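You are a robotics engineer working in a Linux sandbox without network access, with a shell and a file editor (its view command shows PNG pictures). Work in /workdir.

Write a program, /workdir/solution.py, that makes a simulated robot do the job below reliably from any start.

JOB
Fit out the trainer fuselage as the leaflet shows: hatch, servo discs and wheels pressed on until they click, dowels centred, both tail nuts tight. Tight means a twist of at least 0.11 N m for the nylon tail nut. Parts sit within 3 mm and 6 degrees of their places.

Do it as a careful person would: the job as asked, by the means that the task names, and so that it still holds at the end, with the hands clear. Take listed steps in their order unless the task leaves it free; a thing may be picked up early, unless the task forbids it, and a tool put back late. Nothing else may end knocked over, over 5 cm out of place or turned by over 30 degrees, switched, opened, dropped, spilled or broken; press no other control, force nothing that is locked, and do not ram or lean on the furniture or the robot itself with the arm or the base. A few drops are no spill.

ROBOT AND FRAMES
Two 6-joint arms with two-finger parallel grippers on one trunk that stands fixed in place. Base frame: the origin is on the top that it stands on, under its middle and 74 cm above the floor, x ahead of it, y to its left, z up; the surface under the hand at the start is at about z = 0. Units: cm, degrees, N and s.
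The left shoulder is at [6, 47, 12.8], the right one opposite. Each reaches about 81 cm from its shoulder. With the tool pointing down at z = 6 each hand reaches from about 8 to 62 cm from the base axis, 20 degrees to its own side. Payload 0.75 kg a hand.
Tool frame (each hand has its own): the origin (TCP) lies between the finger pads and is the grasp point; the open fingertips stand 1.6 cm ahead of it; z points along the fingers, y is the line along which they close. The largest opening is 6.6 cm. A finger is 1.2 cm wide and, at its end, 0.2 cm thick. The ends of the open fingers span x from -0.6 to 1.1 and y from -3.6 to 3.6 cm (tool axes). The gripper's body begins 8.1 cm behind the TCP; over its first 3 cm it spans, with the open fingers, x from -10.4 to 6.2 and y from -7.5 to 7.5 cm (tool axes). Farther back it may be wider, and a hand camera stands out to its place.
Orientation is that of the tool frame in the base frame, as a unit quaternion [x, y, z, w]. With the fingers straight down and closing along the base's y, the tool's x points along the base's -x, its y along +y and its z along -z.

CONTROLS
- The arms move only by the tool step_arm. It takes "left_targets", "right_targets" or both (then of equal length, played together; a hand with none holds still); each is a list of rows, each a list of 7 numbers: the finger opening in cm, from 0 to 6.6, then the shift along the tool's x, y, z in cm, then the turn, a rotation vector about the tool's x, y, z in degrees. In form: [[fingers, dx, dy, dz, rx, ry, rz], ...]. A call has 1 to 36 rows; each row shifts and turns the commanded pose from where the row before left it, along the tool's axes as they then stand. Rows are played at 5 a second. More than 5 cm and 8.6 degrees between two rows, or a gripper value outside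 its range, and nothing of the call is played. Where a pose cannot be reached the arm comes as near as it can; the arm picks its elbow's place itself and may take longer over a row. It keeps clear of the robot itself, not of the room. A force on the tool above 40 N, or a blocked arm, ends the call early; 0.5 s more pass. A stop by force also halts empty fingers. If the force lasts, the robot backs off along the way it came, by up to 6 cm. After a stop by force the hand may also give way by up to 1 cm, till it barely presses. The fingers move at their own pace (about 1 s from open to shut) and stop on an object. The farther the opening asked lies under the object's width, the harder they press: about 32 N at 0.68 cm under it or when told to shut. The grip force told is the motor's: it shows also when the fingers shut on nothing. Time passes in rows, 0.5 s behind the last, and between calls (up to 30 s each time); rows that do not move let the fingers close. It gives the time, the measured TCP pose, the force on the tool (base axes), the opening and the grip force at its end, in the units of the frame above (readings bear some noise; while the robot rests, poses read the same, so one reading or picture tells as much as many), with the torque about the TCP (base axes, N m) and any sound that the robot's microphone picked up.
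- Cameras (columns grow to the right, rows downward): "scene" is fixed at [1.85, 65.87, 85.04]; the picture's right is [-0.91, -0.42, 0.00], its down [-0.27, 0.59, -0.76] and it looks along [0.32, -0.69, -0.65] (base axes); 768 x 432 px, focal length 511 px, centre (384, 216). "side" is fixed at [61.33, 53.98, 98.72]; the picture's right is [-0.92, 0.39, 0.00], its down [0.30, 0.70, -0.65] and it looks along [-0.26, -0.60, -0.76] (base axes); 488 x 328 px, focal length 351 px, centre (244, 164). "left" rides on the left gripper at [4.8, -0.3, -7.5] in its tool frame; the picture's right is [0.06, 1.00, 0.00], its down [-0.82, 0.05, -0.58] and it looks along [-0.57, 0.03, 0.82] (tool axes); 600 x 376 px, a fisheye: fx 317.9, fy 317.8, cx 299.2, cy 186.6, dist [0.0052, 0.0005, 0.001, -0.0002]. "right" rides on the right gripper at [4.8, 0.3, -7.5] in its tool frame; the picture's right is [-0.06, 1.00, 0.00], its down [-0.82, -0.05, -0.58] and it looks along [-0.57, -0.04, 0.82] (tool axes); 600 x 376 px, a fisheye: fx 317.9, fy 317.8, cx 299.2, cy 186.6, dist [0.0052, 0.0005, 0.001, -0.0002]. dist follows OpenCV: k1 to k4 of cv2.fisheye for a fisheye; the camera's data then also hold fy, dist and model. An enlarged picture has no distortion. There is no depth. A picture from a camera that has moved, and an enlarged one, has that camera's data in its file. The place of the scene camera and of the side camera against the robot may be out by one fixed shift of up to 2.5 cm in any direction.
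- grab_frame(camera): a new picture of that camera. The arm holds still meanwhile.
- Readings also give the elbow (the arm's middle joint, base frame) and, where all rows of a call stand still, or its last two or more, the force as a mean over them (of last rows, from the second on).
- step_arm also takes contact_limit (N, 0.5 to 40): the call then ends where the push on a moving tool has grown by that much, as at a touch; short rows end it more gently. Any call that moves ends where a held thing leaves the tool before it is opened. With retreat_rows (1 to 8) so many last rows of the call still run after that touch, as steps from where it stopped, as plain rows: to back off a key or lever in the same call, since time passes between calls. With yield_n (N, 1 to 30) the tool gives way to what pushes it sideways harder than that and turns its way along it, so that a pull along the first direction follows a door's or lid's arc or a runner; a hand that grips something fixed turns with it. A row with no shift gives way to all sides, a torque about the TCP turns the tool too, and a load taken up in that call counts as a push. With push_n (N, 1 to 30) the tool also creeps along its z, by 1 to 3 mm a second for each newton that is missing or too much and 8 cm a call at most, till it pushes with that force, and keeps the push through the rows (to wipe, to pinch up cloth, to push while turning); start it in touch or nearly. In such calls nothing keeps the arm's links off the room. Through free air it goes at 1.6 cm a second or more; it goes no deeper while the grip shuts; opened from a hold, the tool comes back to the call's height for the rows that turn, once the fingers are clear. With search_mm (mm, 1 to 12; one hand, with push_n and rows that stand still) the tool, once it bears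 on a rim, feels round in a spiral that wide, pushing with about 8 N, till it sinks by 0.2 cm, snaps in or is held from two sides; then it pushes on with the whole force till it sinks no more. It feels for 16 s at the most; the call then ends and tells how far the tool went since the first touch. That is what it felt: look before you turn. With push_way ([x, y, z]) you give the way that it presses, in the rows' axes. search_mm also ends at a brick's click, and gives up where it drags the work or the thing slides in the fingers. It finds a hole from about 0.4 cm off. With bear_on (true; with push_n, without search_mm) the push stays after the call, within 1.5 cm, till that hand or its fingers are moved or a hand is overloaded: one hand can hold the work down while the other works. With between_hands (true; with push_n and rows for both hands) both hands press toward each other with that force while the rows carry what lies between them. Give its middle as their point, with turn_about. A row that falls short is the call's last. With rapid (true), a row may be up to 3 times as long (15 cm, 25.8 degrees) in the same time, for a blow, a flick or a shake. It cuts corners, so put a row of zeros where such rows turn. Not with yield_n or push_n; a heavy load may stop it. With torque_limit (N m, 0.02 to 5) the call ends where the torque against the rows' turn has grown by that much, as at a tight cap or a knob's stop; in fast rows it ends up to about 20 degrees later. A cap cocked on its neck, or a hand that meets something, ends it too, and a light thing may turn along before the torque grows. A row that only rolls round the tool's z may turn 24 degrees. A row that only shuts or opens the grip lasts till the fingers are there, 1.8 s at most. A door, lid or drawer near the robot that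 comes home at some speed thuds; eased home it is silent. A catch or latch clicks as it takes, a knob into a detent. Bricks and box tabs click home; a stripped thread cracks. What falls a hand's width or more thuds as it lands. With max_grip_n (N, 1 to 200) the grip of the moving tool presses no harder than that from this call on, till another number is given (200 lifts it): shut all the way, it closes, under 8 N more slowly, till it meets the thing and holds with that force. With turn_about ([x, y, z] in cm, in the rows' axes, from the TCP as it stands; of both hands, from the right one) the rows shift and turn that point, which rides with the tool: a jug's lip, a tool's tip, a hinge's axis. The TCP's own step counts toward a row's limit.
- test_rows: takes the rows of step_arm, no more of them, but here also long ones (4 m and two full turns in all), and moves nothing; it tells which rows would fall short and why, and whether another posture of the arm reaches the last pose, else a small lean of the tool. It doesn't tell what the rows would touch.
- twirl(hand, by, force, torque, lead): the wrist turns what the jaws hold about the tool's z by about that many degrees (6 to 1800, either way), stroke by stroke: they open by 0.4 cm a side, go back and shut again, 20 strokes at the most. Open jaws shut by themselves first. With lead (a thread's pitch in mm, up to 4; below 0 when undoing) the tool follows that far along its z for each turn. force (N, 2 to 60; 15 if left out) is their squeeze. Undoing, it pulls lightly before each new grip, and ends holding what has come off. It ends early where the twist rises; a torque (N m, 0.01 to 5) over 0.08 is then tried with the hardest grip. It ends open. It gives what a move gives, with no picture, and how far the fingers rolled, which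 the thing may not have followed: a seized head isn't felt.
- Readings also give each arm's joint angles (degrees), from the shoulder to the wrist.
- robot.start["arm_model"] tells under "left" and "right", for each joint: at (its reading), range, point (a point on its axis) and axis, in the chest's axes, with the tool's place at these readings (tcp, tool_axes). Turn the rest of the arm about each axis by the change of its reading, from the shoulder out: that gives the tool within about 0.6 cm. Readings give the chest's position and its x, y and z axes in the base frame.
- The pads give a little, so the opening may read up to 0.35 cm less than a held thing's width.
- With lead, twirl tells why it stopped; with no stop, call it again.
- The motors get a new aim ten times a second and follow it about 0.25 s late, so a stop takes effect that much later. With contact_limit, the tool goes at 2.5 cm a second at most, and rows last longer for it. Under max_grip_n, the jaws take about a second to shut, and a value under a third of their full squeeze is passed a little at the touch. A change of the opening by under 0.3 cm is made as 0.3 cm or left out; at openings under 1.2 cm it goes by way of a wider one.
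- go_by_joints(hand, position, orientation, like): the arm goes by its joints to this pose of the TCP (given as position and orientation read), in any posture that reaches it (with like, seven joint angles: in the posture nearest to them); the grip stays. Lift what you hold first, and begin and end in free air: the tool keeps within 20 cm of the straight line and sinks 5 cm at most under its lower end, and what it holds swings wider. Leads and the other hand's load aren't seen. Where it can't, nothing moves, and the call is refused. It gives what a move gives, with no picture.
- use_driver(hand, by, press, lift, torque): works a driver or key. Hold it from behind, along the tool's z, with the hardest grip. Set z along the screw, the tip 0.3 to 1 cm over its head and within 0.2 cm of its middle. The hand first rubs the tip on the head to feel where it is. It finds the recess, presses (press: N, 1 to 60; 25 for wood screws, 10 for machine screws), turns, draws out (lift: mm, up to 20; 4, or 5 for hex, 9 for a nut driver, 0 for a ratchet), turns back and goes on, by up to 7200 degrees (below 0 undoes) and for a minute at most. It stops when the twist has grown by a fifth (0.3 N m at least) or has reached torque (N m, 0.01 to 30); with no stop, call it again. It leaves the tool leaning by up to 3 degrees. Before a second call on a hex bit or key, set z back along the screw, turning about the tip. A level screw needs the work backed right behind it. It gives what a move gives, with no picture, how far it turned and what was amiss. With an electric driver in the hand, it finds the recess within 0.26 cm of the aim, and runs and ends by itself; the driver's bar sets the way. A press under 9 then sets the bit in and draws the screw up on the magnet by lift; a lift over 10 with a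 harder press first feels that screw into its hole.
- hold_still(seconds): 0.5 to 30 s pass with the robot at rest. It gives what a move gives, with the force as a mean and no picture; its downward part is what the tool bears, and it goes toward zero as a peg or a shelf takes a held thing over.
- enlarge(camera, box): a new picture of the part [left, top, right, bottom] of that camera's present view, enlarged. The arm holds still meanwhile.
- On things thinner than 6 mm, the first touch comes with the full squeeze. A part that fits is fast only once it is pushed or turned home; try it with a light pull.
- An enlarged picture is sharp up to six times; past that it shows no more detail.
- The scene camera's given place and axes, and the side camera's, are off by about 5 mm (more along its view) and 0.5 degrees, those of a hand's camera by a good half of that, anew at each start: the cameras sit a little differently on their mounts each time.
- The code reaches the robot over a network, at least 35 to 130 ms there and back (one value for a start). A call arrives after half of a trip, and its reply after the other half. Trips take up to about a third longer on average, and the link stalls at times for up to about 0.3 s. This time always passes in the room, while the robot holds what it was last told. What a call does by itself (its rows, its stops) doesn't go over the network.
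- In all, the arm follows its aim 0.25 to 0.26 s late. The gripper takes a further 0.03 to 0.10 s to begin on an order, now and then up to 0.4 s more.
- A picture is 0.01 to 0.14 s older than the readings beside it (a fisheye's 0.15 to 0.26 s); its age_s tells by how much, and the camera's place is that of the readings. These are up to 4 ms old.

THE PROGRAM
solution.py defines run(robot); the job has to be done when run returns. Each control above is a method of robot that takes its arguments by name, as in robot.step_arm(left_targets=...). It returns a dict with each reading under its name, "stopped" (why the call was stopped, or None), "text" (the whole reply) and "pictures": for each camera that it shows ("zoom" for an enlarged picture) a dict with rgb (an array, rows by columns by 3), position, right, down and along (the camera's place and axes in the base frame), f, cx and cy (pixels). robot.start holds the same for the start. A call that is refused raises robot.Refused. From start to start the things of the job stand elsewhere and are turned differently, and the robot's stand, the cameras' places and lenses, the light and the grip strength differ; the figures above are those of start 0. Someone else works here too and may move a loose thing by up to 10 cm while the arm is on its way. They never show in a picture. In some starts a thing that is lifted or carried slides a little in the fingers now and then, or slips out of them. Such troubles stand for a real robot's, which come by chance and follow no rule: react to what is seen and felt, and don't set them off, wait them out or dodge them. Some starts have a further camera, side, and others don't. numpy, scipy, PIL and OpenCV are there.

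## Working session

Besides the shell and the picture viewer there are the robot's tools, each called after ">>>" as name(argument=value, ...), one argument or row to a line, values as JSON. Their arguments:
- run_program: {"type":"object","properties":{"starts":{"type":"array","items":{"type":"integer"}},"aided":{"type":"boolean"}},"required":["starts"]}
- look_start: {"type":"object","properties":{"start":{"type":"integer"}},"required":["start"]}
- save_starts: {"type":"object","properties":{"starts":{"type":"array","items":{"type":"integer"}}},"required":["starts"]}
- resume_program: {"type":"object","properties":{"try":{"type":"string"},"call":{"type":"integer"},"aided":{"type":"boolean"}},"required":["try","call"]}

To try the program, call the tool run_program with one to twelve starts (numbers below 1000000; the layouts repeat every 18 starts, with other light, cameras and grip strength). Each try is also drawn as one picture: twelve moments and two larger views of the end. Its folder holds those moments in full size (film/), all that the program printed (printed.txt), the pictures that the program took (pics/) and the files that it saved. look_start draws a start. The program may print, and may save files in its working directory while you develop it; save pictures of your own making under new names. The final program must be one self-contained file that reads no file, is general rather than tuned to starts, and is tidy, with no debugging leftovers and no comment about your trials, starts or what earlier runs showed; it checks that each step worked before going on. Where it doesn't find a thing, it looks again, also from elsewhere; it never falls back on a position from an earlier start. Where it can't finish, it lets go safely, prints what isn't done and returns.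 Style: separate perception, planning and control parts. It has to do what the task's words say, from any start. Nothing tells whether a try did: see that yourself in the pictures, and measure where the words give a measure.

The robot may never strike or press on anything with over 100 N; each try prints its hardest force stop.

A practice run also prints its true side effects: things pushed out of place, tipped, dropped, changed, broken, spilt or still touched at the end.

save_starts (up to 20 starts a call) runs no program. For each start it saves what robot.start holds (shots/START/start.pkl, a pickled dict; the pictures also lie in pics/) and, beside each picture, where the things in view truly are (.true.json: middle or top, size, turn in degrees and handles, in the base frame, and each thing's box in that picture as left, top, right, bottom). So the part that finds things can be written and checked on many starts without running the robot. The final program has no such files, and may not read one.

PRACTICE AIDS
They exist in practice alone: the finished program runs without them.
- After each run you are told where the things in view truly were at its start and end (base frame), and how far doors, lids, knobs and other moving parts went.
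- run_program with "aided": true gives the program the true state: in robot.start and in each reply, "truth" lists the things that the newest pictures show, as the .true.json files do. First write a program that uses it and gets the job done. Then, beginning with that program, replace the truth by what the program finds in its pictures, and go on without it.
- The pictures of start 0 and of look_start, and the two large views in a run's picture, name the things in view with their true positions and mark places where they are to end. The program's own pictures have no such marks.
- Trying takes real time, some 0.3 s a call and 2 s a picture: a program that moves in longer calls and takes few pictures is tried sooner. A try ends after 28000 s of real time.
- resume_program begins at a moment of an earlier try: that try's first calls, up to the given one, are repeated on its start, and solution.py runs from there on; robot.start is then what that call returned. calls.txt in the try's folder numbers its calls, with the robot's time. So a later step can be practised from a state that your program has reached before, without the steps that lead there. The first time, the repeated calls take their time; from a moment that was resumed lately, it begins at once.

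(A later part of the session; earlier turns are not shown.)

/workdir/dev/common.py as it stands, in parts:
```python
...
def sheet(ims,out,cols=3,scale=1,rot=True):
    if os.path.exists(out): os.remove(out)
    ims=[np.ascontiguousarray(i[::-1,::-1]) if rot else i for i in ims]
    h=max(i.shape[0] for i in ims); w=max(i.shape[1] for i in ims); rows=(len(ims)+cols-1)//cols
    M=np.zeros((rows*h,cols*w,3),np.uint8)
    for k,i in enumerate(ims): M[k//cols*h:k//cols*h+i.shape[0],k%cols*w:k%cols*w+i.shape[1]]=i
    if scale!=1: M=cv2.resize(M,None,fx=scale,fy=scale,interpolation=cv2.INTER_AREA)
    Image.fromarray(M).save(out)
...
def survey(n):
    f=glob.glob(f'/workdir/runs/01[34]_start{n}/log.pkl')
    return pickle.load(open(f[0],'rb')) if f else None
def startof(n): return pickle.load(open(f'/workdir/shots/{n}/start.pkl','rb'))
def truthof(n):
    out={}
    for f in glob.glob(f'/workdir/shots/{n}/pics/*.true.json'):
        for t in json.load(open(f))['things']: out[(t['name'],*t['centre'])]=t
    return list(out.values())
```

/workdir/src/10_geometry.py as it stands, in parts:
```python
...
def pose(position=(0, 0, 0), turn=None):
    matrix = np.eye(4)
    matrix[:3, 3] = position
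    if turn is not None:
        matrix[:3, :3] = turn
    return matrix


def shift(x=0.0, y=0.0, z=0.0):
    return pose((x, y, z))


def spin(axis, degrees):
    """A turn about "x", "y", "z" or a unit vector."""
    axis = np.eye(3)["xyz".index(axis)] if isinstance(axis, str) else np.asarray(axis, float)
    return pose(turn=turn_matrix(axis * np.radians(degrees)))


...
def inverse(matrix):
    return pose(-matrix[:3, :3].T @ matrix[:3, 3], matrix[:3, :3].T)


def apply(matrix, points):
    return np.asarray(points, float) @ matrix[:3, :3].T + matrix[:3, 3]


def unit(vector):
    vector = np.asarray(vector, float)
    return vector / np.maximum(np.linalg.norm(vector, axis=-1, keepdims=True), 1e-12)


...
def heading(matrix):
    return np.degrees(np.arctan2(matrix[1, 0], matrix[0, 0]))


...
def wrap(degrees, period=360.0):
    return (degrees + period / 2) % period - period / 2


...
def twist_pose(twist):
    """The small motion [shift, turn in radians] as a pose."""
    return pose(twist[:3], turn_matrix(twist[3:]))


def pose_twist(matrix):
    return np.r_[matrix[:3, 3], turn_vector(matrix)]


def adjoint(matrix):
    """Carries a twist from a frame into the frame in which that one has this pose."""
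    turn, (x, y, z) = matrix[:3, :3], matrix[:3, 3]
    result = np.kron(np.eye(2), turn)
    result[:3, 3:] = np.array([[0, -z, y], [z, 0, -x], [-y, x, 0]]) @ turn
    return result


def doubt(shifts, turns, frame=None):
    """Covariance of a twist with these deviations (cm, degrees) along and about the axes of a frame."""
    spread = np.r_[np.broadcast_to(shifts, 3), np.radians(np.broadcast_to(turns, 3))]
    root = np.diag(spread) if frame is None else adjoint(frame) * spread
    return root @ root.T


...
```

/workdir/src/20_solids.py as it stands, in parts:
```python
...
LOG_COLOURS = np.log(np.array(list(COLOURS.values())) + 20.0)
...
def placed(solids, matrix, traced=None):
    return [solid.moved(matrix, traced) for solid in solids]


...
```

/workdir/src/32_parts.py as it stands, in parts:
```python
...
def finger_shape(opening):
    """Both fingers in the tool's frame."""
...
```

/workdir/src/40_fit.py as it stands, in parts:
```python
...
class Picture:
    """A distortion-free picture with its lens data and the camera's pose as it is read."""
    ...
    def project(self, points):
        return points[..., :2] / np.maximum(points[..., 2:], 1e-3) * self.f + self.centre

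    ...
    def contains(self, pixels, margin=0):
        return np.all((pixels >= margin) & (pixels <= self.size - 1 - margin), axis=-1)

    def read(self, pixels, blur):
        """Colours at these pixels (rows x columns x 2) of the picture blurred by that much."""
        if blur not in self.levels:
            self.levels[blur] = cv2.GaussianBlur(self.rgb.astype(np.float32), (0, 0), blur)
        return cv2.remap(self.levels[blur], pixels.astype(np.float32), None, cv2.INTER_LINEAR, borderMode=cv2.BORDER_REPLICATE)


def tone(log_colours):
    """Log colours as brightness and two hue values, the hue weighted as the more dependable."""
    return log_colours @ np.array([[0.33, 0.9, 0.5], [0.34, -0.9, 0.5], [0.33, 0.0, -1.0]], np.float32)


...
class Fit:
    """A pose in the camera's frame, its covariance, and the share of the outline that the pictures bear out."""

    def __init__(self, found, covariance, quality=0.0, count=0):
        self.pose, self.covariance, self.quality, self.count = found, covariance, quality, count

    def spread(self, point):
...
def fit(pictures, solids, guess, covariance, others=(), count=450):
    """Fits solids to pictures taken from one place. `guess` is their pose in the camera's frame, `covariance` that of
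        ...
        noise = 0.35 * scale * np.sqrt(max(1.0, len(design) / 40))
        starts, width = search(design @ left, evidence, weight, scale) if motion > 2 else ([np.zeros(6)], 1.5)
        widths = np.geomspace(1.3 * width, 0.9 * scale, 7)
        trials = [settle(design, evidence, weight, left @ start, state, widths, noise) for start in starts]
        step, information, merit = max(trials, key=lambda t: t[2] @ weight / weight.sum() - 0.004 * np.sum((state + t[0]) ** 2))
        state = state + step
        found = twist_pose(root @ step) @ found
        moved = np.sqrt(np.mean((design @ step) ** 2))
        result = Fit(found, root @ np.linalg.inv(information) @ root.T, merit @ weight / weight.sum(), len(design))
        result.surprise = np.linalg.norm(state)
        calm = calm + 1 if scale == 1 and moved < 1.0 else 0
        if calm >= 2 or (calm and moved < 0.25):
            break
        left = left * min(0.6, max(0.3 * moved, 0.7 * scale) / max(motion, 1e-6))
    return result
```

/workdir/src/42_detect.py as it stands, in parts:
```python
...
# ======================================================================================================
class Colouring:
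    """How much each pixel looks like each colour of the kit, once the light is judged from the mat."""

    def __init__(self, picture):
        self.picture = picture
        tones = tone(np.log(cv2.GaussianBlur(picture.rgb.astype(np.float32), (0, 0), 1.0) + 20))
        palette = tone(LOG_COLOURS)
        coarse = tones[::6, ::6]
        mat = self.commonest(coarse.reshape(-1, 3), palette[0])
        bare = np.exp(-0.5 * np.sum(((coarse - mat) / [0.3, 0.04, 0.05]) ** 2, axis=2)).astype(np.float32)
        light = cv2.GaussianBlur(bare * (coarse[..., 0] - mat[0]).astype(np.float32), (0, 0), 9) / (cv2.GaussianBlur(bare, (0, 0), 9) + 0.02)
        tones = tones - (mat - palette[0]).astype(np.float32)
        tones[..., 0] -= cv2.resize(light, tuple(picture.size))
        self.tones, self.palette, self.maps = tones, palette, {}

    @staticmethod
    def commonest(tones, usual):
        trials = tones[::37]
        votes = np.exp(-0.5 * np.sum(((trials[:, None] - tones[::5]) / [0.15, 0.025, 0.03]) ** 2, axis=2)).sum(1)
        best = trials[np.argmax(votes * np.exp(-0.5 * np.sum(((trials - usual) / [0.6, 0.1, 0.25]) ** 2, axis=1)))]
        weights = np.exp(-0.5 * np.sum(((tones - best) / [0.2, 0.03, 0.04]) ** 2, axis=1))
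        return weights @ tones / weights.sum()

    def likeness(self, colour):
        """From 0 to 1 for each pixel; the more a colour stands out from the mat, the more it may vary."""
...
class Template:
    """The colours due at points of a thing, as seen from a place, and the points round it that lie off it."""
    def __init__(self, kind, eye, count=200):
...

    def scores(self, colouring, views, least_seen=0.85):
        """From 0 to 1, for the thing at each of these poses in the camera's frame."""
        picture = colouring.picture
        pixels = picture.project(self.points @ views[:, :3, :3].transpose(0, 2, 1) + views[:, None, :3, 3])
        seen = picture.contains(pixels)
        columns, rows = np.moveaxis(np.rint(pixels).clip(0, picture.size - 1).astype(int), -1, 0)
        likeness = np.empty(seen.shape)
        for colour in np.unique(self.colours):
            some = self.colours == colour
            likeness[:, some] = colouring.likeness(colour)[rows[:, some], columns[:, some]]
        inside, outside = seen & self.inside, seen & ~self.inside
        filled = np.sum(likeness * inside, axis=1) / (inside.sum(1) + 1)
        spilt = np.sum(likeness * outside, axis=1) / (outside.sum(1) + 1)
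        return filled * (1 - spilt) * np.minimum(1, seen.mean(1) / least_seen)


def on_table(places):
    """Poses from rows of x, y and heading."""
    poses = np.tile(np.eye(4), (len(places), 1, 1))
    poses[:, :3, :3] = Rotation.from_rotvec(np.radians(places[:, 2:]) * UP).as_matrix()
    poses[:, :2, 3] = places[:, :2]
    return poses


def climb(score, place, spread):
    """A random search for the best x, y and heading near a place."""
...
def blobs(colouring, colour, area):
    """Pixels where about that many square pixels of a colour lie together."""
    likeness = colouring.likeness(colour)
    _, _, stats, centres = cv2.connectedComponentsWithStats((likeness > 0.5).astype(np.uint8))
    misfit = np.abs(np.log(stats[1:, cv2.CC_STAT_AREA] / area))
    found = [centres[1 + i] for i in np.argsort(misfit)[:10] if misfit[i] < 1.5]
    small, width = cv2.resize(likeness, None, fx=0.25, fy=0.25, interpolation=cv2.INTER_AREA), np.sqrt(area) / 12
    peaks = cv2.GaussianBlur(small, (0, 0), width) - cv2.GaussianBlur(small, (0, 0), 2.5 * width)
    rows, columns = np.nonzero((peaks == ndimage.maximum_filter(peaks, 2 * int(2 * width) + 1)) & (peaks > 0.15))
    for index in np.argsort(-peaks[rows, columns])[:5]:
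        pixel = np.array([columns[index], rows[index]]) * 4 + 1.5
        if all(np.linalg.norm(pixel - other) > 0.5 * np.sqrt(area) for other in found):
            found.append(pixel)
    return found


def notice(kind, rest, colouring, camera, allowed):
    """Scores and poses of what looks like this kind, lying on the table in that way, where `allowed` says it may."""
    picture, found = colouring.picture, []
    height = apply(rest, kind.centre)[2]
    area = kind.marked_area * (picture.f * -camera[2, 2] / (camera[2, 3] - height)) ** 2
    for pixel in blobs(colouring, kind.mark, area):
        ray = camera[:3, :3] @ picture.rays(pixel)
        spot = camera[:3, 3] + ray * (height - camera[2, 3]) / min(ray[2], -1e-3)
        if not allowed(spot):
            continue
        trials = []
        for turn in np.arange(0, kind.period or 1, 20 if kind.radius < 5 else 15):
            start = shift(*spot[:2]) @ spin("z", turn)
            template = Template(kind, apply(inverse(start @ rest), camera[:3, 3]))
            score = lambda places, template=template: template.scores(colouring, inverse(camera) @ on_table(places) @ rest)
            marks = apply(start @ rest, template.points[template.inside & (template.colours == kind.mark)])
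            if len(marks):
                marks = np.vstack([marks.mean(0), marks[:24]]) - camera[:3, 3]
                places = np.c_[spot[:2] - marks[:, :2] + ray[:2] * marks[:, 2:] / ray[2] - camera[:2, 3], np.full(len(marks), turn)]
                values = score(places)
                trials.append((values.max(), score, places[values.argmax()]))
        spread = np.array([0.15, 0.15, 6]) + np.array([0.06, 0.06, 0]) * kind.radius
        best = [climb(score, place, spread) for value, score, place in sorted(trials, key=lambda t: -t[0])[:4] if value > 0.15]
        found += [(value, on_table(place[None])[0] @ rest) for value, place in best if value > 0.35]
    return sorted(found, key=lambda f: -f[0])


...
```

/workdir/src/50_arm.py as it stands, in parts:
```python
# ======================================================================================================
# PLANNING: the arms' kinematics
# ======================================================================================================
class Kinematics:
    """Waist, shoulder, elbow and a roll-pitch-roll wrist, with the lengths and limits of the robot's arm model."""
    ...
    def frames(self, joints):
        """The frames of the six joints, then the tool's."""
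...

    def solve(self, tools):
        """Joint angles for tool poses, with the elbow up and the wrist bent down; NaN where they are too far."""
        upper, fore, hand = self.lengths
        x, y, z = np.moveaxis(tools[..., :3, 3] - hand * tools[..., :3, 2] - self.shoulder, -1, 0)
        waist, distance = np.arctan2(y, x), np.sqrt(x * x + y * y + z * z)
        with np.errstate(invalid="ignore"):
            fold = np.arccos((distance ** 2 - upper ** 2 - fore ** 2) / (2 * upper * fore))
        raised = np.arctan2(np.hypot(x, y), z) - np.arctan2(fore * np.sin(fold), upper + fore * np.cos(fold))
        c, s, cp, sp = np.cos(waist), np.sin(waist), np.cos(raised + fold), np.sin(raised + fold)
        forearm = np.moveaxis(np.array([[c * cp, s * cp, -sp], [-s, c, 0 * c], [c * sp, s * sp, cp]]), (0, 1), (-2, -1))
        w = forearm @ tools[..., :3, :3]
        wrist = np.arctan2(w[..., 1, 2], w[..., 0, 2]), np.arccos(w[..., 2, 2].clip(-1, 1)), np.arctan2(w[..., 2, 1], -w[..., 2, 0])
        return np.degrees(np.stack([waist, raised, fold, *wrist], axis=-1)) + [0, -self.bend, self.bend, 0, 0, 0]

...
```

View /workdir/v/a.png

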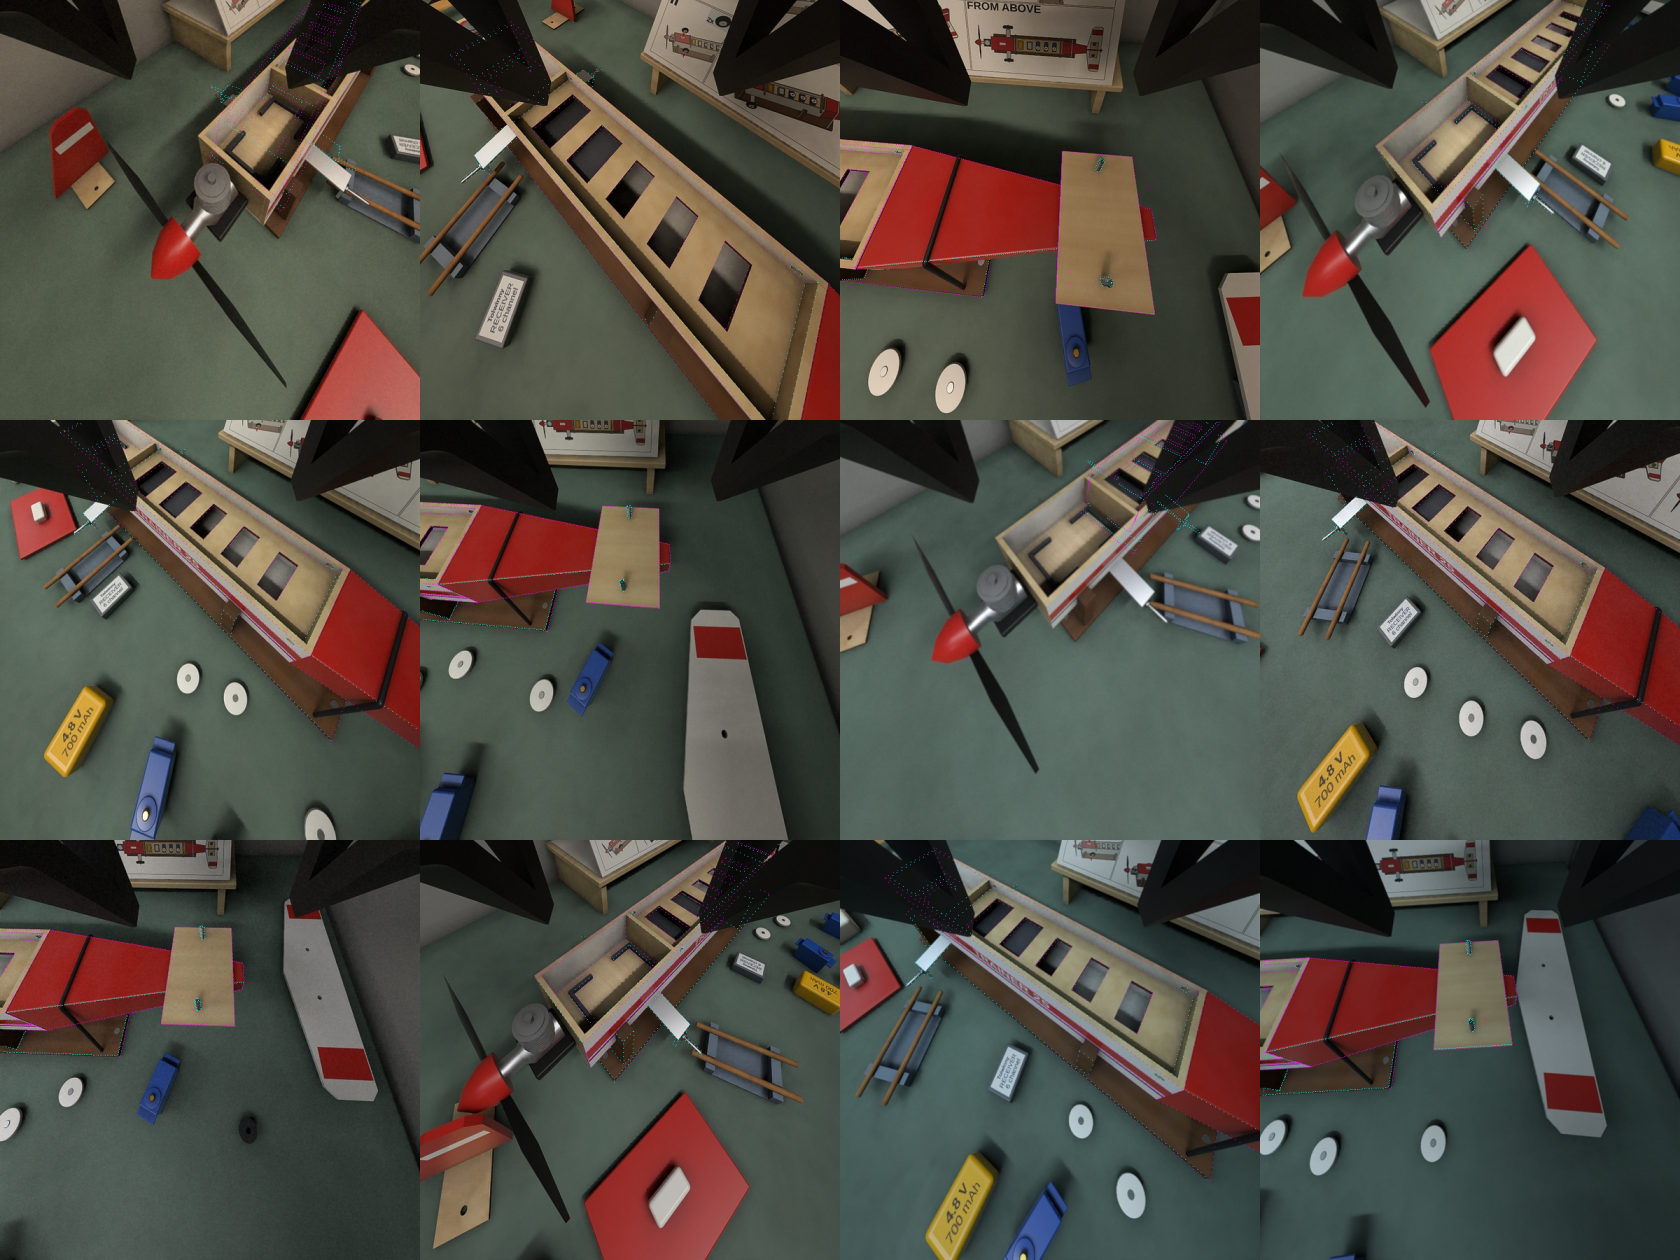

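```bash
cd /workdir && python3 - <<'EOF'
s=open('src/42_detect.py').read()
a=s.index('    def __init__(self, picture):'); b=s.index('    @staticmethod\n    def commonest')
s=s[:a]+'''    def __init__(self, picture, camera, hiding=()):
        """`camera` is the camera's pose over the table; what the solids `hiding` (in its frame) cover is left out."""
        self.picture, self.camera, self.palette, self.maps = picture, camera, tone(LOG_COLOURS), {}
        self.clear = np.ones(picture.rgb.shape[:2], np.uint8)
        for solid in hiding:
            if solid.points[:, 2].max() > 1:
                corners = picture.project(np.maximum(solid.points, [-np.inf, -np.inf, 1]))
                cv2.fillConvexPoly(self.clear, cv2.convexHull(corners.astype(np.int32)), 0)
        tones = tone(np.log(cv2.GaussianBlur(picture.rgb.astype(np.float32), (0, 0), 1.0) + 20))
        coarse = tones[::6, ::6]
        spots = self.spot(np.stack(np.meshgrid(*[np.arange(0, n, 6) for n in picture.size]), axis=-1), 0)
        table = within(spots, WORK_AREA) & (self.clear[::6, ::6] > 0)
        mat = self.commonest(coarse[table] if table.sum() > 200 else coarse.reshape(-1, 3), self.palette[0])
        bare = np.exp(-0.5 * np.sum(((coarse - mat) / [0.3, 0.04, 0.05]) ** 2, axis=2))
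        light = cv2.GaussianBlur(bare * (coarse[..., 0] - mat[0]), (0, 0), 9) / (cv2.GaussianBlur(bare, (0, 0), 9) + 0.02)
        self.tones = tones - (mat - self.palette[0]).astype(np.float32)
        self.tones[..., 0] -= cv2.resize(light, tuple(picture.size))

    def spot(self, pixels, height):
        """Where the rays through these pixels come down to that height."""
        rays = self.picture.rays(pixels) @ self.camera[:3, :3].T
        return self.camera[:3, 3] + rays * (height - self.camera[2, 3]) / np.minimum(rays[..., 2:], -1e-3)

'''+s[b:]
s=s.replace('''class Colouring:''','''WORK_AREA = np.array([[0, -75], [72, 50]])


def within(points, area):
    return np.all((points[..., :2] > area[0]) & (points[..., :2] < area[1]), axis=-1)


class Colouring:''')
s=s.replace('''        trials = tones[::37]
        votes = np.exp(-0.5 * np.sum(((trials[:, None] - tones[::5]) / [0.15, 0.025, 0.03]) ** 2, axis=2)).sum(1)
''','''        trials, voters = tones[::1 + len(tones) // 200], tones[::1 + len(tones) // 1500]
        votes = np.exp(-0.5 * np.sum(((trials[:, None] - voters) / [0.15, 0.025, 0.03]) ** 2, axis=2)).sum(1)
''')
s=s.replace('''        seen = picture.contains(pixels)
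        columns, rows = np.moveaxis(np.rint(pixels).clip(0, picture.size - 1).astype(int), -1, 0)
''','''        columns, rows = np.moveaxis(np.rint(pixels).clip(0, picture.size - 1).astype(int), -1, 0)
        seen = picture.contains(pixels) & (colouring.clear[rows, columns] > 0)
''')
s=s.replace('''    def scores(self, colouring, views, least_seen=0.85):
        """From 0 to 1, for the thing at each of these poses in the camera's frame."""
        picture = colouring.picture
''','''    def scores(self, colouring, poses, least_seen=0.85):
        """From 0 to 1, for the thing at each of these poses over the table."""
        picture, views = colouring.picture, inverse(colouring.camera) @ poses
''')
s=s.replace("    likeness = colouring.likeness(colour)\n    _, _, stats","    likeness = colouring.likeness(colour) * colouring.clear\n    _, _, stats")
a=s.index('def notice(kind')
s=s[:a]+'''def notice(kind, rest, colouring):
    """Scores and poses of what looks like this kind, lying on the table in that way."""
    camera, eye, found = colouring.camera, colouring.camera[:3, 3], []
    height = apply(rest, kind.centre)[2]
    area = kind.marked_area * (colouring.picture.f * camera[2, 2] / (eye[2] - height)) ** 2
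    for pixel in blobs(colouring, kind.mark, area):
        spot = colouring.spot(pixel, height)
        if not within(spot, WORK_AREA):
            continue
        trials = []
        for turn in np.arange(0, kind.period or 1, 20 if kind.radius < 5 else 15):
            start = shift(*spot[:2]) @ spin("z", turn) @ rest
            template = Template(kind, apply(inverse(start), eye))
            score = lambda places, template=template: template.scores(colouring, on_table(places) @ rest)
            marks = apply(start, template.points[template.inside & (template.colours == kind.mark)])
            if len(marks):
                marks = np.vstack([marks.mean(0), marks[:24]])
                moves = colouring.spot(pixel, marks[:, 2:]) - marks
                places = np.c_[spot[:2] + moves[:, :2], np.full(len(marks), turn)]
                values = score(places)
                trials.append((values.max(), score, places[values.argmax()]))
        spread = np.array([0.15, 0.15, 6]) + np.array([0.06, 0.06, 0]) * kind.radius
        best = [climb(score, place, spread) for value, score, place in sorted(trials, key=lambda t: -t[0])[:4] if value > 0.15]
        found += [(value, on_table(place[None])[0] @ rest) for value, place in best if value > 0.35]
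    return sorted(found, key=lambda f: -f[0])


def notice_fuselage(colouring, around=(42, 12, 90), reach=(16, 26, 20)):
    """Score and pose of what looks most like the fuselage, or like a good part of it, near an x, y and heading."""
    ticks = [np.arange(a - r, a + r + 0.1, step) for a, r, step in zip(around, reach, (1.5, 1.5, 4))]
    places = np.array(list(itertools.product(*ticks)))
    towards = unit(apply(inverse(on_table(np.array([around]))[0]), colouring.camera[:3, 3]) - FUSELAGE.centre)
    template = Template(FUSELAGE, FUSELAGE.centre + 100 * towards, 600)
    score = lambda some: template.scores(colouring, on_table(some), 0.35)
    values = np.concatenate([score(some) for some in np.array_split(places, 1 + len(places) // 300)])
    best = [climb(score, places[index], np.array([0.8, 0.8, 1.5])) for index in np.argsort(-values)[:4]]
    value, place = max(best, key=lambda b: b[0])
    return value, on_table(place[None])[0]
'''
open('src/42_detect.py','w').write(s)
EOF
cat > /tmp/t.py <<'EOF'
exec(open('/workdir/dev/common.py').read())
ims=[]
for n in range(18):
    s=startof(n); out=[]
    for cam in ('scene','side'):
        if cam not in s['pictures']: continue
        p=Picture(s['pictures'][cam]); t=time.time(); c=Colouring(p,p.camera); v,W=notice_fuselage(c); t1=time.time()-t
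        g=inverse(p.camera)@W; r=fit([p],FUSELAGE.solids,g,doubt(.5,.5)+doubt([.8,.8,1.2],[0,0,2],g@shift(-25,0,10)))
        W2=p.camera@r.pose
        out.append(f'{v:.2f} q{r.quality:.2f} n{r.count} {apply(W2,[-25,0,12])[:3].round(1)} {heading(W2):.0f}')
    print(n,' | '.join(out),round(t1,1))
L=survey(13); sheet([l['pic']['rgb'] for l in L],'v/a.png',4,.6); print([l['r']['stopped'] for l in L], [l['r']['right_position'] for l in L])
EOF
python3 /tmp/t.py
```

```text
0 0.59 q0.67 n394 [ 44.8 -22.7  12.8] 90 | 0.45 q0.76 n370 [ 43.7 -22.7  13.1] 90 0.4
1 0.55 q0.72 n415 [ 38.4 -17.2  12.5] 90 | 0.44 q0.69 n396 [ 39.4 -17.8  13.3] 90 0.5
2 0.47 q0.64 n621 [39.7 -7.5 13.5] 90 | 0.51 q0.69 n406 [39.6 -7.5 13.3] 90 0.4
3 0.42 q0.70 n413 [39.8 -7.7 13.3] 90 | 0.41 q0.41 n378 [39.2 -6.8 13. ] 90 0.5
4 0.51 q0.60 n424 [ 43.7 -22.3  12.5] 90 | 0.39 q0.55 n343 [ 44.9 -23.   11.8] 90 0.4
5 0.63 q0.72 n378 [ 44.  -12.2  12.6] 90 | 0.44 q0.67 n388 [ 43.7 -12.5  12.3] 90 0.5
6 0.46 q0.41 n402 [37.8 -8.1 12.7] 90 | 0.45 q0.54 n383 [39.2 -7.1 12.7] 90 0.4
7 0.51 q0.66 n427 [ 39.  -12.2  13.6] 91 | 0.44 q0.75 n382 [ 38.8 -11.9  13.1] 90 0.4
8 0.44 q0.39 n443 [38.5 -8.6 13.5] 90 | 0.47 q0.77 n422 [39.2 -7.  13.1] 90 0.4
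9 0.42 q0.71 n410 [ 44.9 -12.3  12.6] 90 | 0.44 q0.44 n380 [ 44.  -11.9  13.5] 91 0.4
10 0.49 q0.45 n580 [ 42.8 -18.5  13.3] 90 | 0.36 q0.40 n391 [ 44.1 -12.8  12.6] 89 0.4
11 0.53 q0.64 n439 [ 45.1 -11.8  14. ] 91 | 0.54 q0.78 n429 [ 44.2 -11.7  13.6] 90 0.4
12 0.40 q0.67 n410 [ 43.3 -12.8  12. ] 90 | 0.52 q0.65 n557 [ 44.4 -13.3  13.3] 90 0.4
13 0.48 q0.69 n412 [39.7 -7.1 12.7] 90 | 0.45 q0.44 n379 [37.9 -7.7 13.6] 90 0.4
14 0.42 q0.72 n396 [43.7 -7.2 13.2] 90 | 0.45 q0.43 n375 [44.  -7.3 13.6] 90 0.4
15 0.51 q0.59 n399 [ 44.3 -12.9  13. ] 90 | 0.44 q0.73 n389 [ 44.6 -12.1  13.2] 90 0.4
16 0.40 q0.37 n450 [39.4 -6.5 13. ] 90 | 0.45 q0.74 n407 [38.5 -7.2 13.2] 90 0.4
17 0.43 q0.69 n393 [ 44.4 -12.7  12.5] 90 | 0.46 q0.58 n379 [ 43.7 -12.3  12.6] 90 0.4
[None, None, None, None, None, None, None, None] [[29.94, -18.68, 28.07], [29.94, -18.68, 28.08], [29.95, -18.68, 28.08], [29.95, -18.67, 28.09], [25.21, -19.93, 28.94], [38.73, -18.17, 28.85], [41.26, -43.92, 28.63], [27.19, -48.07, 28.8]]
```

View /workdir/v/a.png

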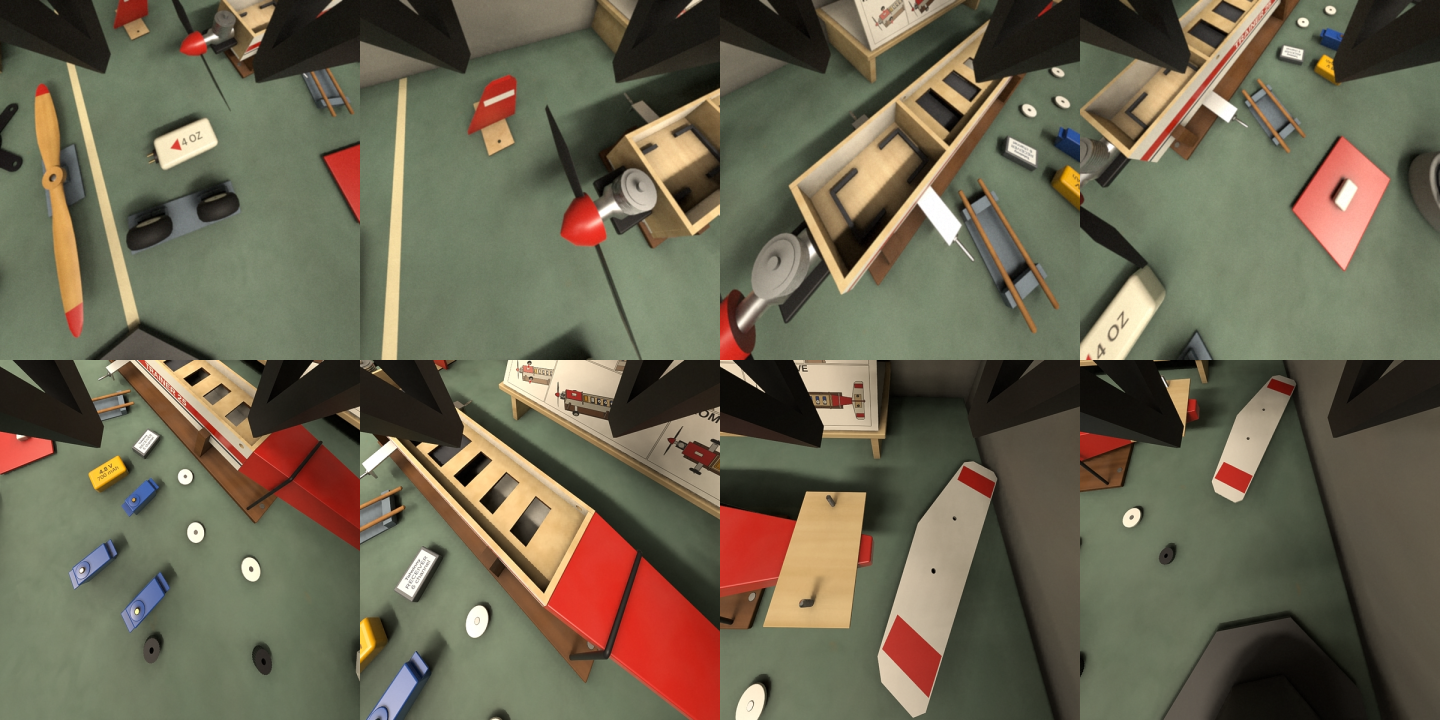

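```bash
cd /workdir && mv src/50_arm.py src/15_arm.py && python3 - <<'EOF'
s=open('src/15_arm.py').read()
s=s.replace('''# PLANNING: the arms' kinematics''','''# KINEMATICS''').lstrip('\n')
s='\n\n'+s
s=s.replace('''    def solve(self, tools):''','''    def twists(self, joints):
        """The motion of the tool, as a twist in the base frame, for one degree of each joint (columns)."""
        axes = [(frame[:3, 3], frame[:3, "xyz".index(axis)]) for frame, axis in zip(self.frames(joints), "zyyzyz")]
        return np.radians([np.r_[np.cross(point, axis), axis] for point, axis in axes]).T

    def solve(self, tools):''')
open('src/15_arm.py','w').write(s.rstrip('\n')+'\n')
s=open('src/40_fit.py').read()
s=s.replace('''    def __init__(self, found, covariance, quality=0.0, count=0):
        self.pose, self.covariance, self.quality, self.count = found, covariance, quality, count
''','''    def __init__(self, found, covariance, quality=0.0, count=0, surprise=0.0):
        self.pose, self.covariance, self.quality, self.count, self.surprise = found, covariance, quality, count, surprise
''').replace('''        result = Fit(found, root @ np.linalg.inv(information) @ root.T, merit @ weight / weight.sum(), len(design))
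        result.surprise = np.linalg.norm(state)
''','''        result = Fit(found, root @ np.linalg.inv(information) @ root.T, merit @ weight / weight.sum(), len(design), np.linalg.norm(state))
''')
open('src/40_fit.py','w').write(s.rstrip('\n')+'\n')
EOF
cat > src/44_calibration.py <<'EOF'


# ======================================================================================================
# PERCEPTION: where the hands and the fuselage truly are
# ======================================================================================================
SIDES = ("left", "right")


def read_pose(readings, side):
    return pose(readings[side + "_position"], Rotation.from_quat(readings[side + "_orientation"]).as_matrix())


class Calibration:
    """A Kalman filter over each arm's joint offsets, camera mount and footing, and the fuselage's x, y and heading."""
    ARM_SPREAD = np.r_[0.8, 0.4, 0.4, 2.5, 2.5, 2.5, [0.3] * 3, [np.radians(0.3)] * 3, [0.1] * 3, [np.radians(0.12)] * 3]

    def __init__(self, start):
        self.arms = {side: Kinematics(start, side) for side in SIDES}
        self.drawn_mounts = {side: inverse(read_pose(start, side)) @ Picture(start["pictures"][side]).camera for side in SIDES}
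        self.slots = {side: np.arange(18) + 18 * index for index, side in enumerate(SIDES)}
        self.state = np.zeros(39)
        self.covariance = np.diag(np.r_[self.ARM_SPREAD, self.ARM_SPREAD, 0, 0, 0] ** 2)

    def place_fuselage(self, found, spread):
        self.state[36:] = *found[:2, 3], heading(found)
        self.covariance[36:], self.covariance[:, 36:] = 0, 0
        self.covariance[36:, 36:] = np.diag(np.square(spread))

    @property
    def fuselage(self):
        return shift(*self.state[36:38]) @ spin("z", self.state[38])

    def offsets(self, side):
        return self.state[self.slots[side][:6]]

    def mount(self, side):
        return twist_pose(self.state[self.slots[side][6:12]]) @ self.drawn_mounts[side]

    def footing(self, side):
        shoulder = pose(self.arms[side].shoulder)
        return shoulder @ twist_pose(self.state[self.slots[side][12:]]) @ inverse(shoulder)

    def true_tool(self, side, read):
        arm = self.arms[side]
        return self.footing(side) @ arm.tool(arm.solve(read) + self.offsets(side))

    def joints(self, side, tools):
        """The joint readings at which the tool truly has these poses."""
        return self.arms[side].solve(inverse(self.footing(side)) @ tools) - self.offsets(side)

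    def effect(self, side, read, with_fuselage):
        """How a change of the state moves a thing on the table, or the fuselage, in the camera's frame."""
        arm, tool = self.arms[side], self.true_tool(side, read)
        effect = np.zeros((6, 39))
        effect[:, self.slots[side]] = -np.c_[arm.twists(arm.solve(read) + self.offsets(side)), adjoint(tool), adjoint(pose(arm.shoulder))]
        if with_fuselage:
            effect[:, 36:] = adjoint(pose(self.fuselage[:3, 3]))[:, [0, 1, 5]] * [1, 1, np.radians(1)]
        return adjoint(inverse(tool @ self.mount(side))) @ effect

    def mount_effect(self, side):
        effect = np.zeros((6, 39))
        effect[:, self.slots[side][6:12]] = -adjoint(inverse(self.mount(side)))
        return effect

    def spread(self, effect):
        return effect @ self.covariance @ effect.T

    def learn(self, effect, guess, prior, found):
        """Takes in a fit that began from this guess and covariance."""
        gain = self.covariance @ effect.T @ np.linalg.inv(prior)
        self.state = self.state + gain @ pose_twist(found.pose @ inverse(guess))
        self.covariance = self.covariance + gain @ (found.covariance - prior) @ gain.T
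        self.covariance += np.diag(np.r_[0.01 * self.ARM_SPREAD, 0.01 * self.ARM_SPREAD, 0, 0, 0] ** 2)
EOF
cat > /tmp/t.py <<'EOF'
exec(open('/workdir/dev/common.py').read())
NAMES={'fuel tank':TANK,'receiver pack':PACK,'radio receiver':RECEIVER,'tray servo':SERVO,'wing dowel':DOWEL,'tailplane':TAILPLANE,'tail fin':FIN,'tank hatch':HATCH,'servo disc':DISC,'nylon tail nut':NUT}
CAL={}
for n in range(18):
    L=survey(n)
    if not L: continue
    s=startof(n); cal=Calibration(s); p=Picture(s['pictures']['scene']); v,W=notice_fuselage(Colouring(p,p.camera)); out=[]; known=False
    for k in (5,6,4,7,2,3,1,0):
        l=L[k]; h=l['hand']; p=Picture(l['pic']); read=p.camera@inverse(cal.drawn_mounts[h]); w=l['r'][h+'_gripper_width']
        if k in(5,2):
            H=cal.mount_effect(h); g=inverse(cal.mount(h)); pr=cal.spread(H)+doubt(.03,.1); r=fit([p],finger_shape(w),g,pr); cal.learn(H,g,pr,r); out.append(f'F{r.quality:.2f}')
        fing=placed(finger_shape(w),inverse(cal.mount(h))); cam=cal.true_tool(h,read)@cal.mount(h)
        if not known:
            v,W=notice_fuselage(Colouring(p,cam,fing),(*W[:2,3],heading(W)),(6,9,8)); cal.place_fuselage(W,(1.5,1.5,3)); known=True; out.append(f'v{v:.2f}')
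        H=cal.effect(h,read,True); g=inverse(cam)@cal.fuselage; pr=cal.spread(H)+doubt(.07,.15); r=fit([p],FUSELAGE.solids,g,pr,fing)
        if r.quality>.45 and r.count>80: cal.learn(H,g,pr,r)
        out.append(f'{r.quality:.2f}/{r.surprise:.1f}')
    print(n,' '.join(out),cal.state[36:].round(1),cal.offsets('left').round(1),cal.offsets('right').round(1)); CAL[n]=cal.state,cal.covariance
pickle.dump(CAL,open('dev/cal.pkl','wb'))
EOF
python3 /tmp/t.py
```

```text
0 F0.72 v0.50 0.79/1.7 0.77/2.7 0.88/1.5 0.85/2.7 F0.79 0.68/1.0 0.82/1.8 0.58/1.6 0.50/0.4 [44.6  2.3 90. ] [-0.1 -0.2 -0.1 -0.  -2.   0.8] [ 0.8  0.1 -0.2 -3.  -1.1  1.8]
1 F0.75 v0.59 0.76/0.6 0.80/3.3 0.87/1.5 0.90/1.3 F0.77 0.77/2.7 0.82/0.9 0.64/1.3 0.00/0.0 [39.4  7.7 90. ] [-1.4  0.2  0.   3.7 -1.3  1. ] [-0.2  0.2 -0.1 -0.3 -0.8 -2.9]
2 F0.74 v0.62 0.70/1.1 0.79/2.6 0.71/3.4 0.80/3.9 F0.74 0.69/2.2 0.75/1.6 0.64/1.7 0.71/1.2 [38.7 17.5 90.1] [ 0.7 -0.3 -0.1 -1.9  1.4  1.4] [ 0.1  0.3 -0.4 -0.5  1.5 -2.2]
3 F0.72 v0.60 0.79/0.8 0.83/1.9 0.82/2.3 0.75/2.6 F0.76 0.72/3.2 0.79/1.4 0.70/2.0 0.70/0.7 [38.8 17.4 90.3] [ 1.4 -0.4 -0.1 -3.6  1.3  1.4] [ 0.6  0.1 -0.3 -1.4  0.1  1. ]
4 F0.75 v0.62 0.69/2.5 0.71/3.5 0.83/2.1 0.81/3.8 F0.70 0.70/2.7 0.82/1.6 0.52/1.1 0.56/0.4 [44.   2.6 90. ] [ 1.1 -0.2 -0.1 -2.4  1.  -1.6] [-0.1  0.4 -0.5 -0.   1.4 -3.2]
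5 F0.73 v0.68 0.77/1.0 0.78/3.1 0.89/1.8 0.85/1.6 F0.77 0.68/1.8 0.83/0.9 0.68/0.9 0.74/1.5 [44.3 12.3 89.4] [-0.8  0.1 -0.2  1.4 -1.6  2.5] [-1.2  0.2 -0.2  0.9  1.2 -3.2]
6 F0.68 v0.62 0.72/2.2 0.84/5.4 0.76/1.7 0.80/2.8 F0.75 0.71/2.0 0.74/1.2 0.65/1.0 0.66/1.7 [39.3 17.9 90.3] [-0.1 -0.1 -0.1  1.5 -0.3  0.9] [-1.2  0.5 -0.4  3.4 -1.1  1.1]
7 F0.72 v0.56 0.78/0.8 0.90/4.5 0.87/2.0 0.89/1.7 F0.77 0.67/1.1 0.64/0.8 0.69/2.2 0.55/1.3 [39.3 12.8 90.4] [ 0.7 -0.  -0.1 -0.6  0.3 -0.5] [ 0.1  0.5 -0.2 -0.1 -1.7 -1.7]
8 F0.71 v0.67 0.79/0.6 0.81/1.7 0.86/1.8 0.81/5.1 F0.74 0.73/2.7 0.75/1.1 0.65/1.6 0.67/1.2 [39.8 17.3 89.7] [ 0.4  0.  -0.1 -2.  -2.3  4. ] [-0.7  0.3 -0.2  0.7 -0.7 -1.1]
9 F0.74 v0.72 0.76/0.7 0.79/3.3 0.90/1.1 0.90/1.7 F0.77 0.65/4.6 0.76/3.4 0.67/3.8 0.49/2.0 [43.2 13.4 91. ] [-1.6  0.1  0.1  6.8  3.5 -5.7] [ 0.8  0.5 -0.3 -0.5  0.2 -0.5]
10 F0.68 v0.54 0.72/3.9 0.72/4.2 0.85/1.7 0.86/2.5 F0.77 0.74/1.1 0.88/1.0 0.73/1.5 0.67/1.4 [44.7 12.8 90.2] [ 0.4 -0.  -0.2  0.1 -1.2 -0.8] [-0.9  0.4 -0.4  2.  -2.   2.9]
11 F0.71 v0.66 0.67/0.6 0.65/3.5 0.78/1.8 0.80/1.6 F0.76 0.68/1.4 0.84/2.0 0.69/3.1 0.69/0.9 [44.  12.9 90.6] [ 0.5  0.1 -0.1 -0.5  0.8  0.7] [ 0.3  0.4 -0.3 -0.  -1.4  0.6]
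13 F0.72 v0.47 0.80/1.9 0.80/3.6 0.86/3.0 0.83/5.5 F0.76 0.69/2.4 0.69/1.2 0.63/0.9 0.62/0.9 [39.2 17.9 90.8] [ 1.4 -0.2  0.  -1.7  0.6 -0.7] [ 1.6  0.6 -0.5 -2.4 -2.3  1.1]
14 F0.69 v0.68 0.77/1.7 0.85/2.5 0.87/2.7 0.82/4.2 F0.78 0.71/2.5 0.85/1.5 0.66/1.9 0.80/1.5 [43.2 17.5 90.3] [ 1.  -0.  -0.1 -2.5  3.   1.9] [ 0.5  0.2 -0.2 -1.2  2.1  3.4]
16 F0.75 v0.56 0.81/1.1 0.89/5.2 0.76/2.0 0.83/2.6 F0.75 0.73/2.0 0.80/0.7 0.67/1.4 0.69/1.4 [39.9 17.4 89.6] [-0.3  0.  -0.   0.1 -2.9 -2. ] [ 0.1  0.6 -0.2 -2.  -0.7  3.3]
17 F0.73 v0.65 0.70/1.7 0.68/2.6 0.82/1.7 0.82/2.1 F0.75 0.66/2.2 0.81/0.7 0.68/0.9 0.69/1.3 [44.7 12.4 89.4] [-0.5  0.  -0.1  0.6 -2.5 -0.2] [-1.7  0.3 -0.4  2.7  0.7 -0.2]
```

```bash
cd /workdir && cat > dev/det.py <<'EOF'
exec(open('/workdir/dev/common.py').read())
NAMES={'fuel tank':TANK,'receiver pack':PACK,'radio receiver':RECEIVER,'tray servo':SERVO,'wing dowel':DOWEL,'tailplane':TAILPLANE,'tail fin':FIN,'tank hatch':HATCH,'servo disc':DISC,'nylon tail nut':NUT}
CAL=pickle.load(open('dev/cal.pkl','rb'))
def views(n):
    s=startof(n); cal=Calibration(s); cal.state,cal.covariance=CAL[n]
    for l in survey(n):
        h=l['hand']; p=Picture(l['pic']); read=p.camera@inverse(cal.drawn_mounts[h]); w=l['r'][h+'_gripper_width']
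        yield cal,h,p,cal.true_tool(h,read)@cal.mount(h),placed(finger_shape(w),inverse(cal.mount(h)))
if __name__=='__main__':
  R=[]
  for n in map(int,sys.argv[1:]):
    tr=truthof(n); t0=time.time(); seen={i:0 for i in range(len(tr))}
    for k,(cal,h,p,cam,fing) in enumerate(views(n)):
        fus=placed(FUSELAGE.solids,inverse(cam)@cal.fuselage)
        c=Colouring(p,cam,fing+[a for a,b in zip(fus,FUSELAGE.solids) if b.points[:,2].min()>5])
        for kind in list(NAMES.values())+[WHEEL]:
            done=[]
            for v,W in notice(kind,kind.rests[0],c):
                if any(np.linalg.norm(W[:3,3]-D[:3,3])<1 and abs(wrap(heading(W)-heading(D),kind.period or 1))<30 for D in done): continue
                done.append(W); g=inverse(cam)@W
                r=fit([p],kind.solids,g,doubt([.3,.3,.15],[.7,.7,6 if kind.period else .1],g),fing+fus,200); W2=cam@r.pose
                d=[(np.linalg.norm(apply(W2,kind.centre)[:2]-t['centre'][:2]),abs(wrap(heading(W2)-t['yaw']-180,kind.period or 1)),i) for i,t in enumerate(tr) if NAMES[t['name']] is kind]
                d=min(d) if d else (9,0,-1); ok=d[0]<1.6 and d[1]<15
                if kind is WHEEL: ok=W2[0,3]<28 and 14<W2[1,3]<36 and W2[0,3]>8
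                R.append((n,k,kind.name,ok,v,r.quality,r.count,d[0],d[1],W2))
                if ok and d[2]>=0: seen[d[2]]=max(seen[d[2]],v*r.quality)
    print(n,round(time.time()-t0),'s missed',[(tr[i]['name'],tr[i]['centre'],round(v,2)) for i,v in seen.items() if v<.3],flush=True)
  pickle.dump(R,open(f'/tmp/det_{sys.argv[1]}.pkl','wb'))
EOF
export OMP_NUM_THREADS=1 OPENBLAS_NUM_THREADS=1; (python3 dev/det.py 0 1 2 3 4 5 6 7 & python3 dev/det.py 8 9 10 11 13 14 16 17; wait) ; cat > /tmp/r.py <<'EOF'
import pickle,numpy as np
np.set_printoptions(precision=2,suppress=True,linewidth=220)
R=pickle.load(open('/tmp/det_0.pkl','rb'))+pickle.load(open('/tmp/det_8.pkl','rb'))
for name in sorted({r[2] for r in R}):
    g=np.array([r[4:9] for r in R if r[2]==name and r[3]]); b=sorted([r for r in R if r[2]==name and not r[3]],key=lambda r:-r[4]*r[5])
    print(name,len(g),'v',np.percentile(g[:,0],[10,50,90]),'q',np.percentile(g[:,1],[10,50,90]),'d',np.percentile(g[:,3],[50,90]),'a',np.percentile(g[:,4],[50,90]),'bad',len(b))
    print('     ',' '.join(f'[{r[0]}/{r[1]} {r[4]:.2f},{r[5]:.2f} ({r[9][0,3]:.0f},{r[9][1,3]:.0f}) d{r[7]:.0f} a{r[8]:.0f}]' for r in b[:5]))
EOF
python3 /tmp/r.py
```

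```text
0 22 s missed []
8 23 s missed [('tray servo', [16.5, -22.5, 2.1], 0), ('nylon tail nut', [7.4, -26.2, 0.6], 0)]
1 22 s missed [('tray servo', [17.4, -25.6, 2.1], 0)]
9 21 s missed [('radio receiver', [33.6, -11.6, 0.9], np.float64(0.29))]
2 22 s missed []
10 23 s missed [('radio receiver', [34.1, -13.4, 0.9], np.float64(0.3))]
3 22 s missed [('tray servo', [15.3, -11.1, 2.1], 0), ('nylon tail nut', [14.5, -37.9, 0.6], 0)]
11 22 s missed [('radio receiver', [33.4, -10.7, 0.9], np.float64(0.3))]
4 22 s missed [('radio receiver', [33.8, -26.2, 0.9], np.float64(0.29))]
13 21 s missed [('radio receiver', [28.3, -7.8, 0.9], np.float64(0.26)), ('tray servo', [17.2, -24.2, 2.1], 0), ('tray servo', [14.2, -17.3, 2.1], 0), ('tank hatch', [12.7, 7.8, 1.1], 0), ('nylon tail nut', [15.2, -27.8, 0.6], 0)]
14 22 s missed []
5 24 s missed []
16 21 s missed [('tray servo', [13.1, -18.1, 2.1], 0)]
6 23 s missed []
17 22 s missed [('tray servo', [15.4, -23.9, 2.1], 0)]
7 22 s missed [('radio receiver', [28.6, -15.2, 0.9], np.float64(0.29))]
battery pack 43 v [0.45 0.53 0.64] q [0.38 0.97 0.99] d [0.63 1.26] a [0.6  1.83] bad 33
      [13/3 0.48,0.78 (21,-10) d1 a89] [6/3 0.50,0.72 (17,-9) d1 a88] [13/3 0.47,0.75 (21,-9) d1 a88] [7/3 0.38,0.79 (22,-14) d1 a88] [0/2 0.51,0.52 (27,-27) d3 a0]
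dowel 110 v [0.57 0.69 0.81] q [0.69 0.79 0.91] d [0.75 1.45] a [0.34 1.17] bad 1000
      [3/2 0.81,0.81 (19,2) d3 a0] [5/3 0.71,0.84 (34,0) d2 a0] [8/2 0.69,0.87 (21,2) d3 a1] [17/3 0.75,0.80 (28,-1) d2 a1] [8/2 0.76,0.78 (26,3) d2 a0]
fin 47 v [0.47 0.73 0.83] q [0.74 0.83 0.88] d [0.69 1.1 ] a [0.44 0.97] bad 784
      [17/0 0.57,0.67 (59,21) d1 a180] [7/0 0.56,0.68 (52,18) d1 a180] [11/0 0.50,0.75 (54,23) d1 a179] [14/0 0.48,0.76 (55,26) d1 a180] [5/0 0.57,0.63 (58,25) d1 a179]
hatch 53 v [0.41 0.61 0.9 ] q [0.93 0.98 0.99] d [0.57 0.86] a [0.36 0.7 ] bad 225
      [11/2 0.61,0.58 (60,24) d42 a82] [2/2 0.40,0.86 (52,28) d35 a27] [1/3 0.37,0.85 (61,20) d40 a9] [11/2 0.51,0.58 (60,24) d42 a82] [5/0 0.47,0.55 (34,14) d3 a89]
receiver 72 v [0.39 0.43 0.48] q [0.5  0.62 0.69] d [0.57 1.08] a [0.36 1.19] bad 995
      [8/3 0.66,0.86 (36,7) d21 a17] [9/3 0.67,0.82 (40,3) d15 a1] [9/2 0.59,0.60 (38,2) d15 a2] [9/2 0.68,0.45 (37,2) d14 a2] [3/0 0.67,0.40 (22,31) d43 a87]
servo 85 v [0.42 0.63 0.77] q [0.8  0.89 0.94] d [0.51 0.83] a [0.38 1.12] bad 159
      [5/4 0.78,0.82 (25,-29) d0 a180] [0/7 0.76,0.83 (33,-48) d1 a180] [8/4 0.78,0.80 (28,-37) d1 a180] [10/4 0.75,0.81 (27,-32) d1 a180] [5/4 0.73,0.83 (26,-22) d0 a180]
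servo disc 158 v [0.7  0.77 0.81] q [0.75 0.86 0.96] d [0.59 0.92] a [0.23 0.45] bad 479
      [14/0 0.63,0.68 (13,7) d30 a0] [10/3 0.67,0.58 (36,-14) d8 a0] [5/5 0.63,0.57 (33,-6) d14 a0] [0/2 0.64,0.54 (31,-20) d13 a0] [0/3 0.59,0.57 (33,-20) d13 a0]
tail nut 49 v [0.62 0.69 0.74] q [0.64 0.79 0.84] d [0.51 0.76] a [0.22 0.45] bad 587
      [1/1 0.52,0.71 (37,5) d50 a0] [9/3 0.61,0.53 (47,18) d62 a0] [16/2 0.52,0.61 (55,-45) d27 a0] [1/0 0.62,0.50 (46,43) d89 a0] [10/0 0.64,0.47 (51,48) d90 a0]
tailplane 30 v [0.65 0.77 0.82] q [0.85 0.9  0.96] d [0.55 0.9 ] a [0.3  0.69] bad 368
      [5/6 0.69,0.59 (28,-52) d0 a169] [14/7 0.72,0.47 (44,-51) d1 a170] [9/7 0.71,0.46 (48,-56) d1 a169] [8/6 0.62,0.51 (31,-52) d1 a170] [3/7 0.69,0.44 (46,-48) d0 a170]
tank 41 v [0.6  0.74 0.81] q [0.84 0.9  0.93] d [0.62 1.01] a [0.34 0.63] bad 803
      [4/0 0.62,0.81 (36,19) d1 a180] [3/0 0.70,0.64 (21,33) d1 a180] [0/3 0.65,0.68 (40,18) d2 a180] [0/2 0.59,0.72 (39,18) d2 a180] [10/3 0.62,0.67 (33,26) d1 a180]
wheel 68 v [0.39 0.46 0.65] q [0.18 0.35 0.7 ] d [9. 9.] a [0. 0.] bad 919
      [14/0 0.71,0.81 (24,40) d9 a0] [11/0 0.65,0.85 (29,25) d9 a0] [11/0 0.65,0.79 (28,34) d9 a0] [11/3 0.73,0.61 (29,25) d9 a0] [6/0 0.60,0.73 (24,41) d9 a0]
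```

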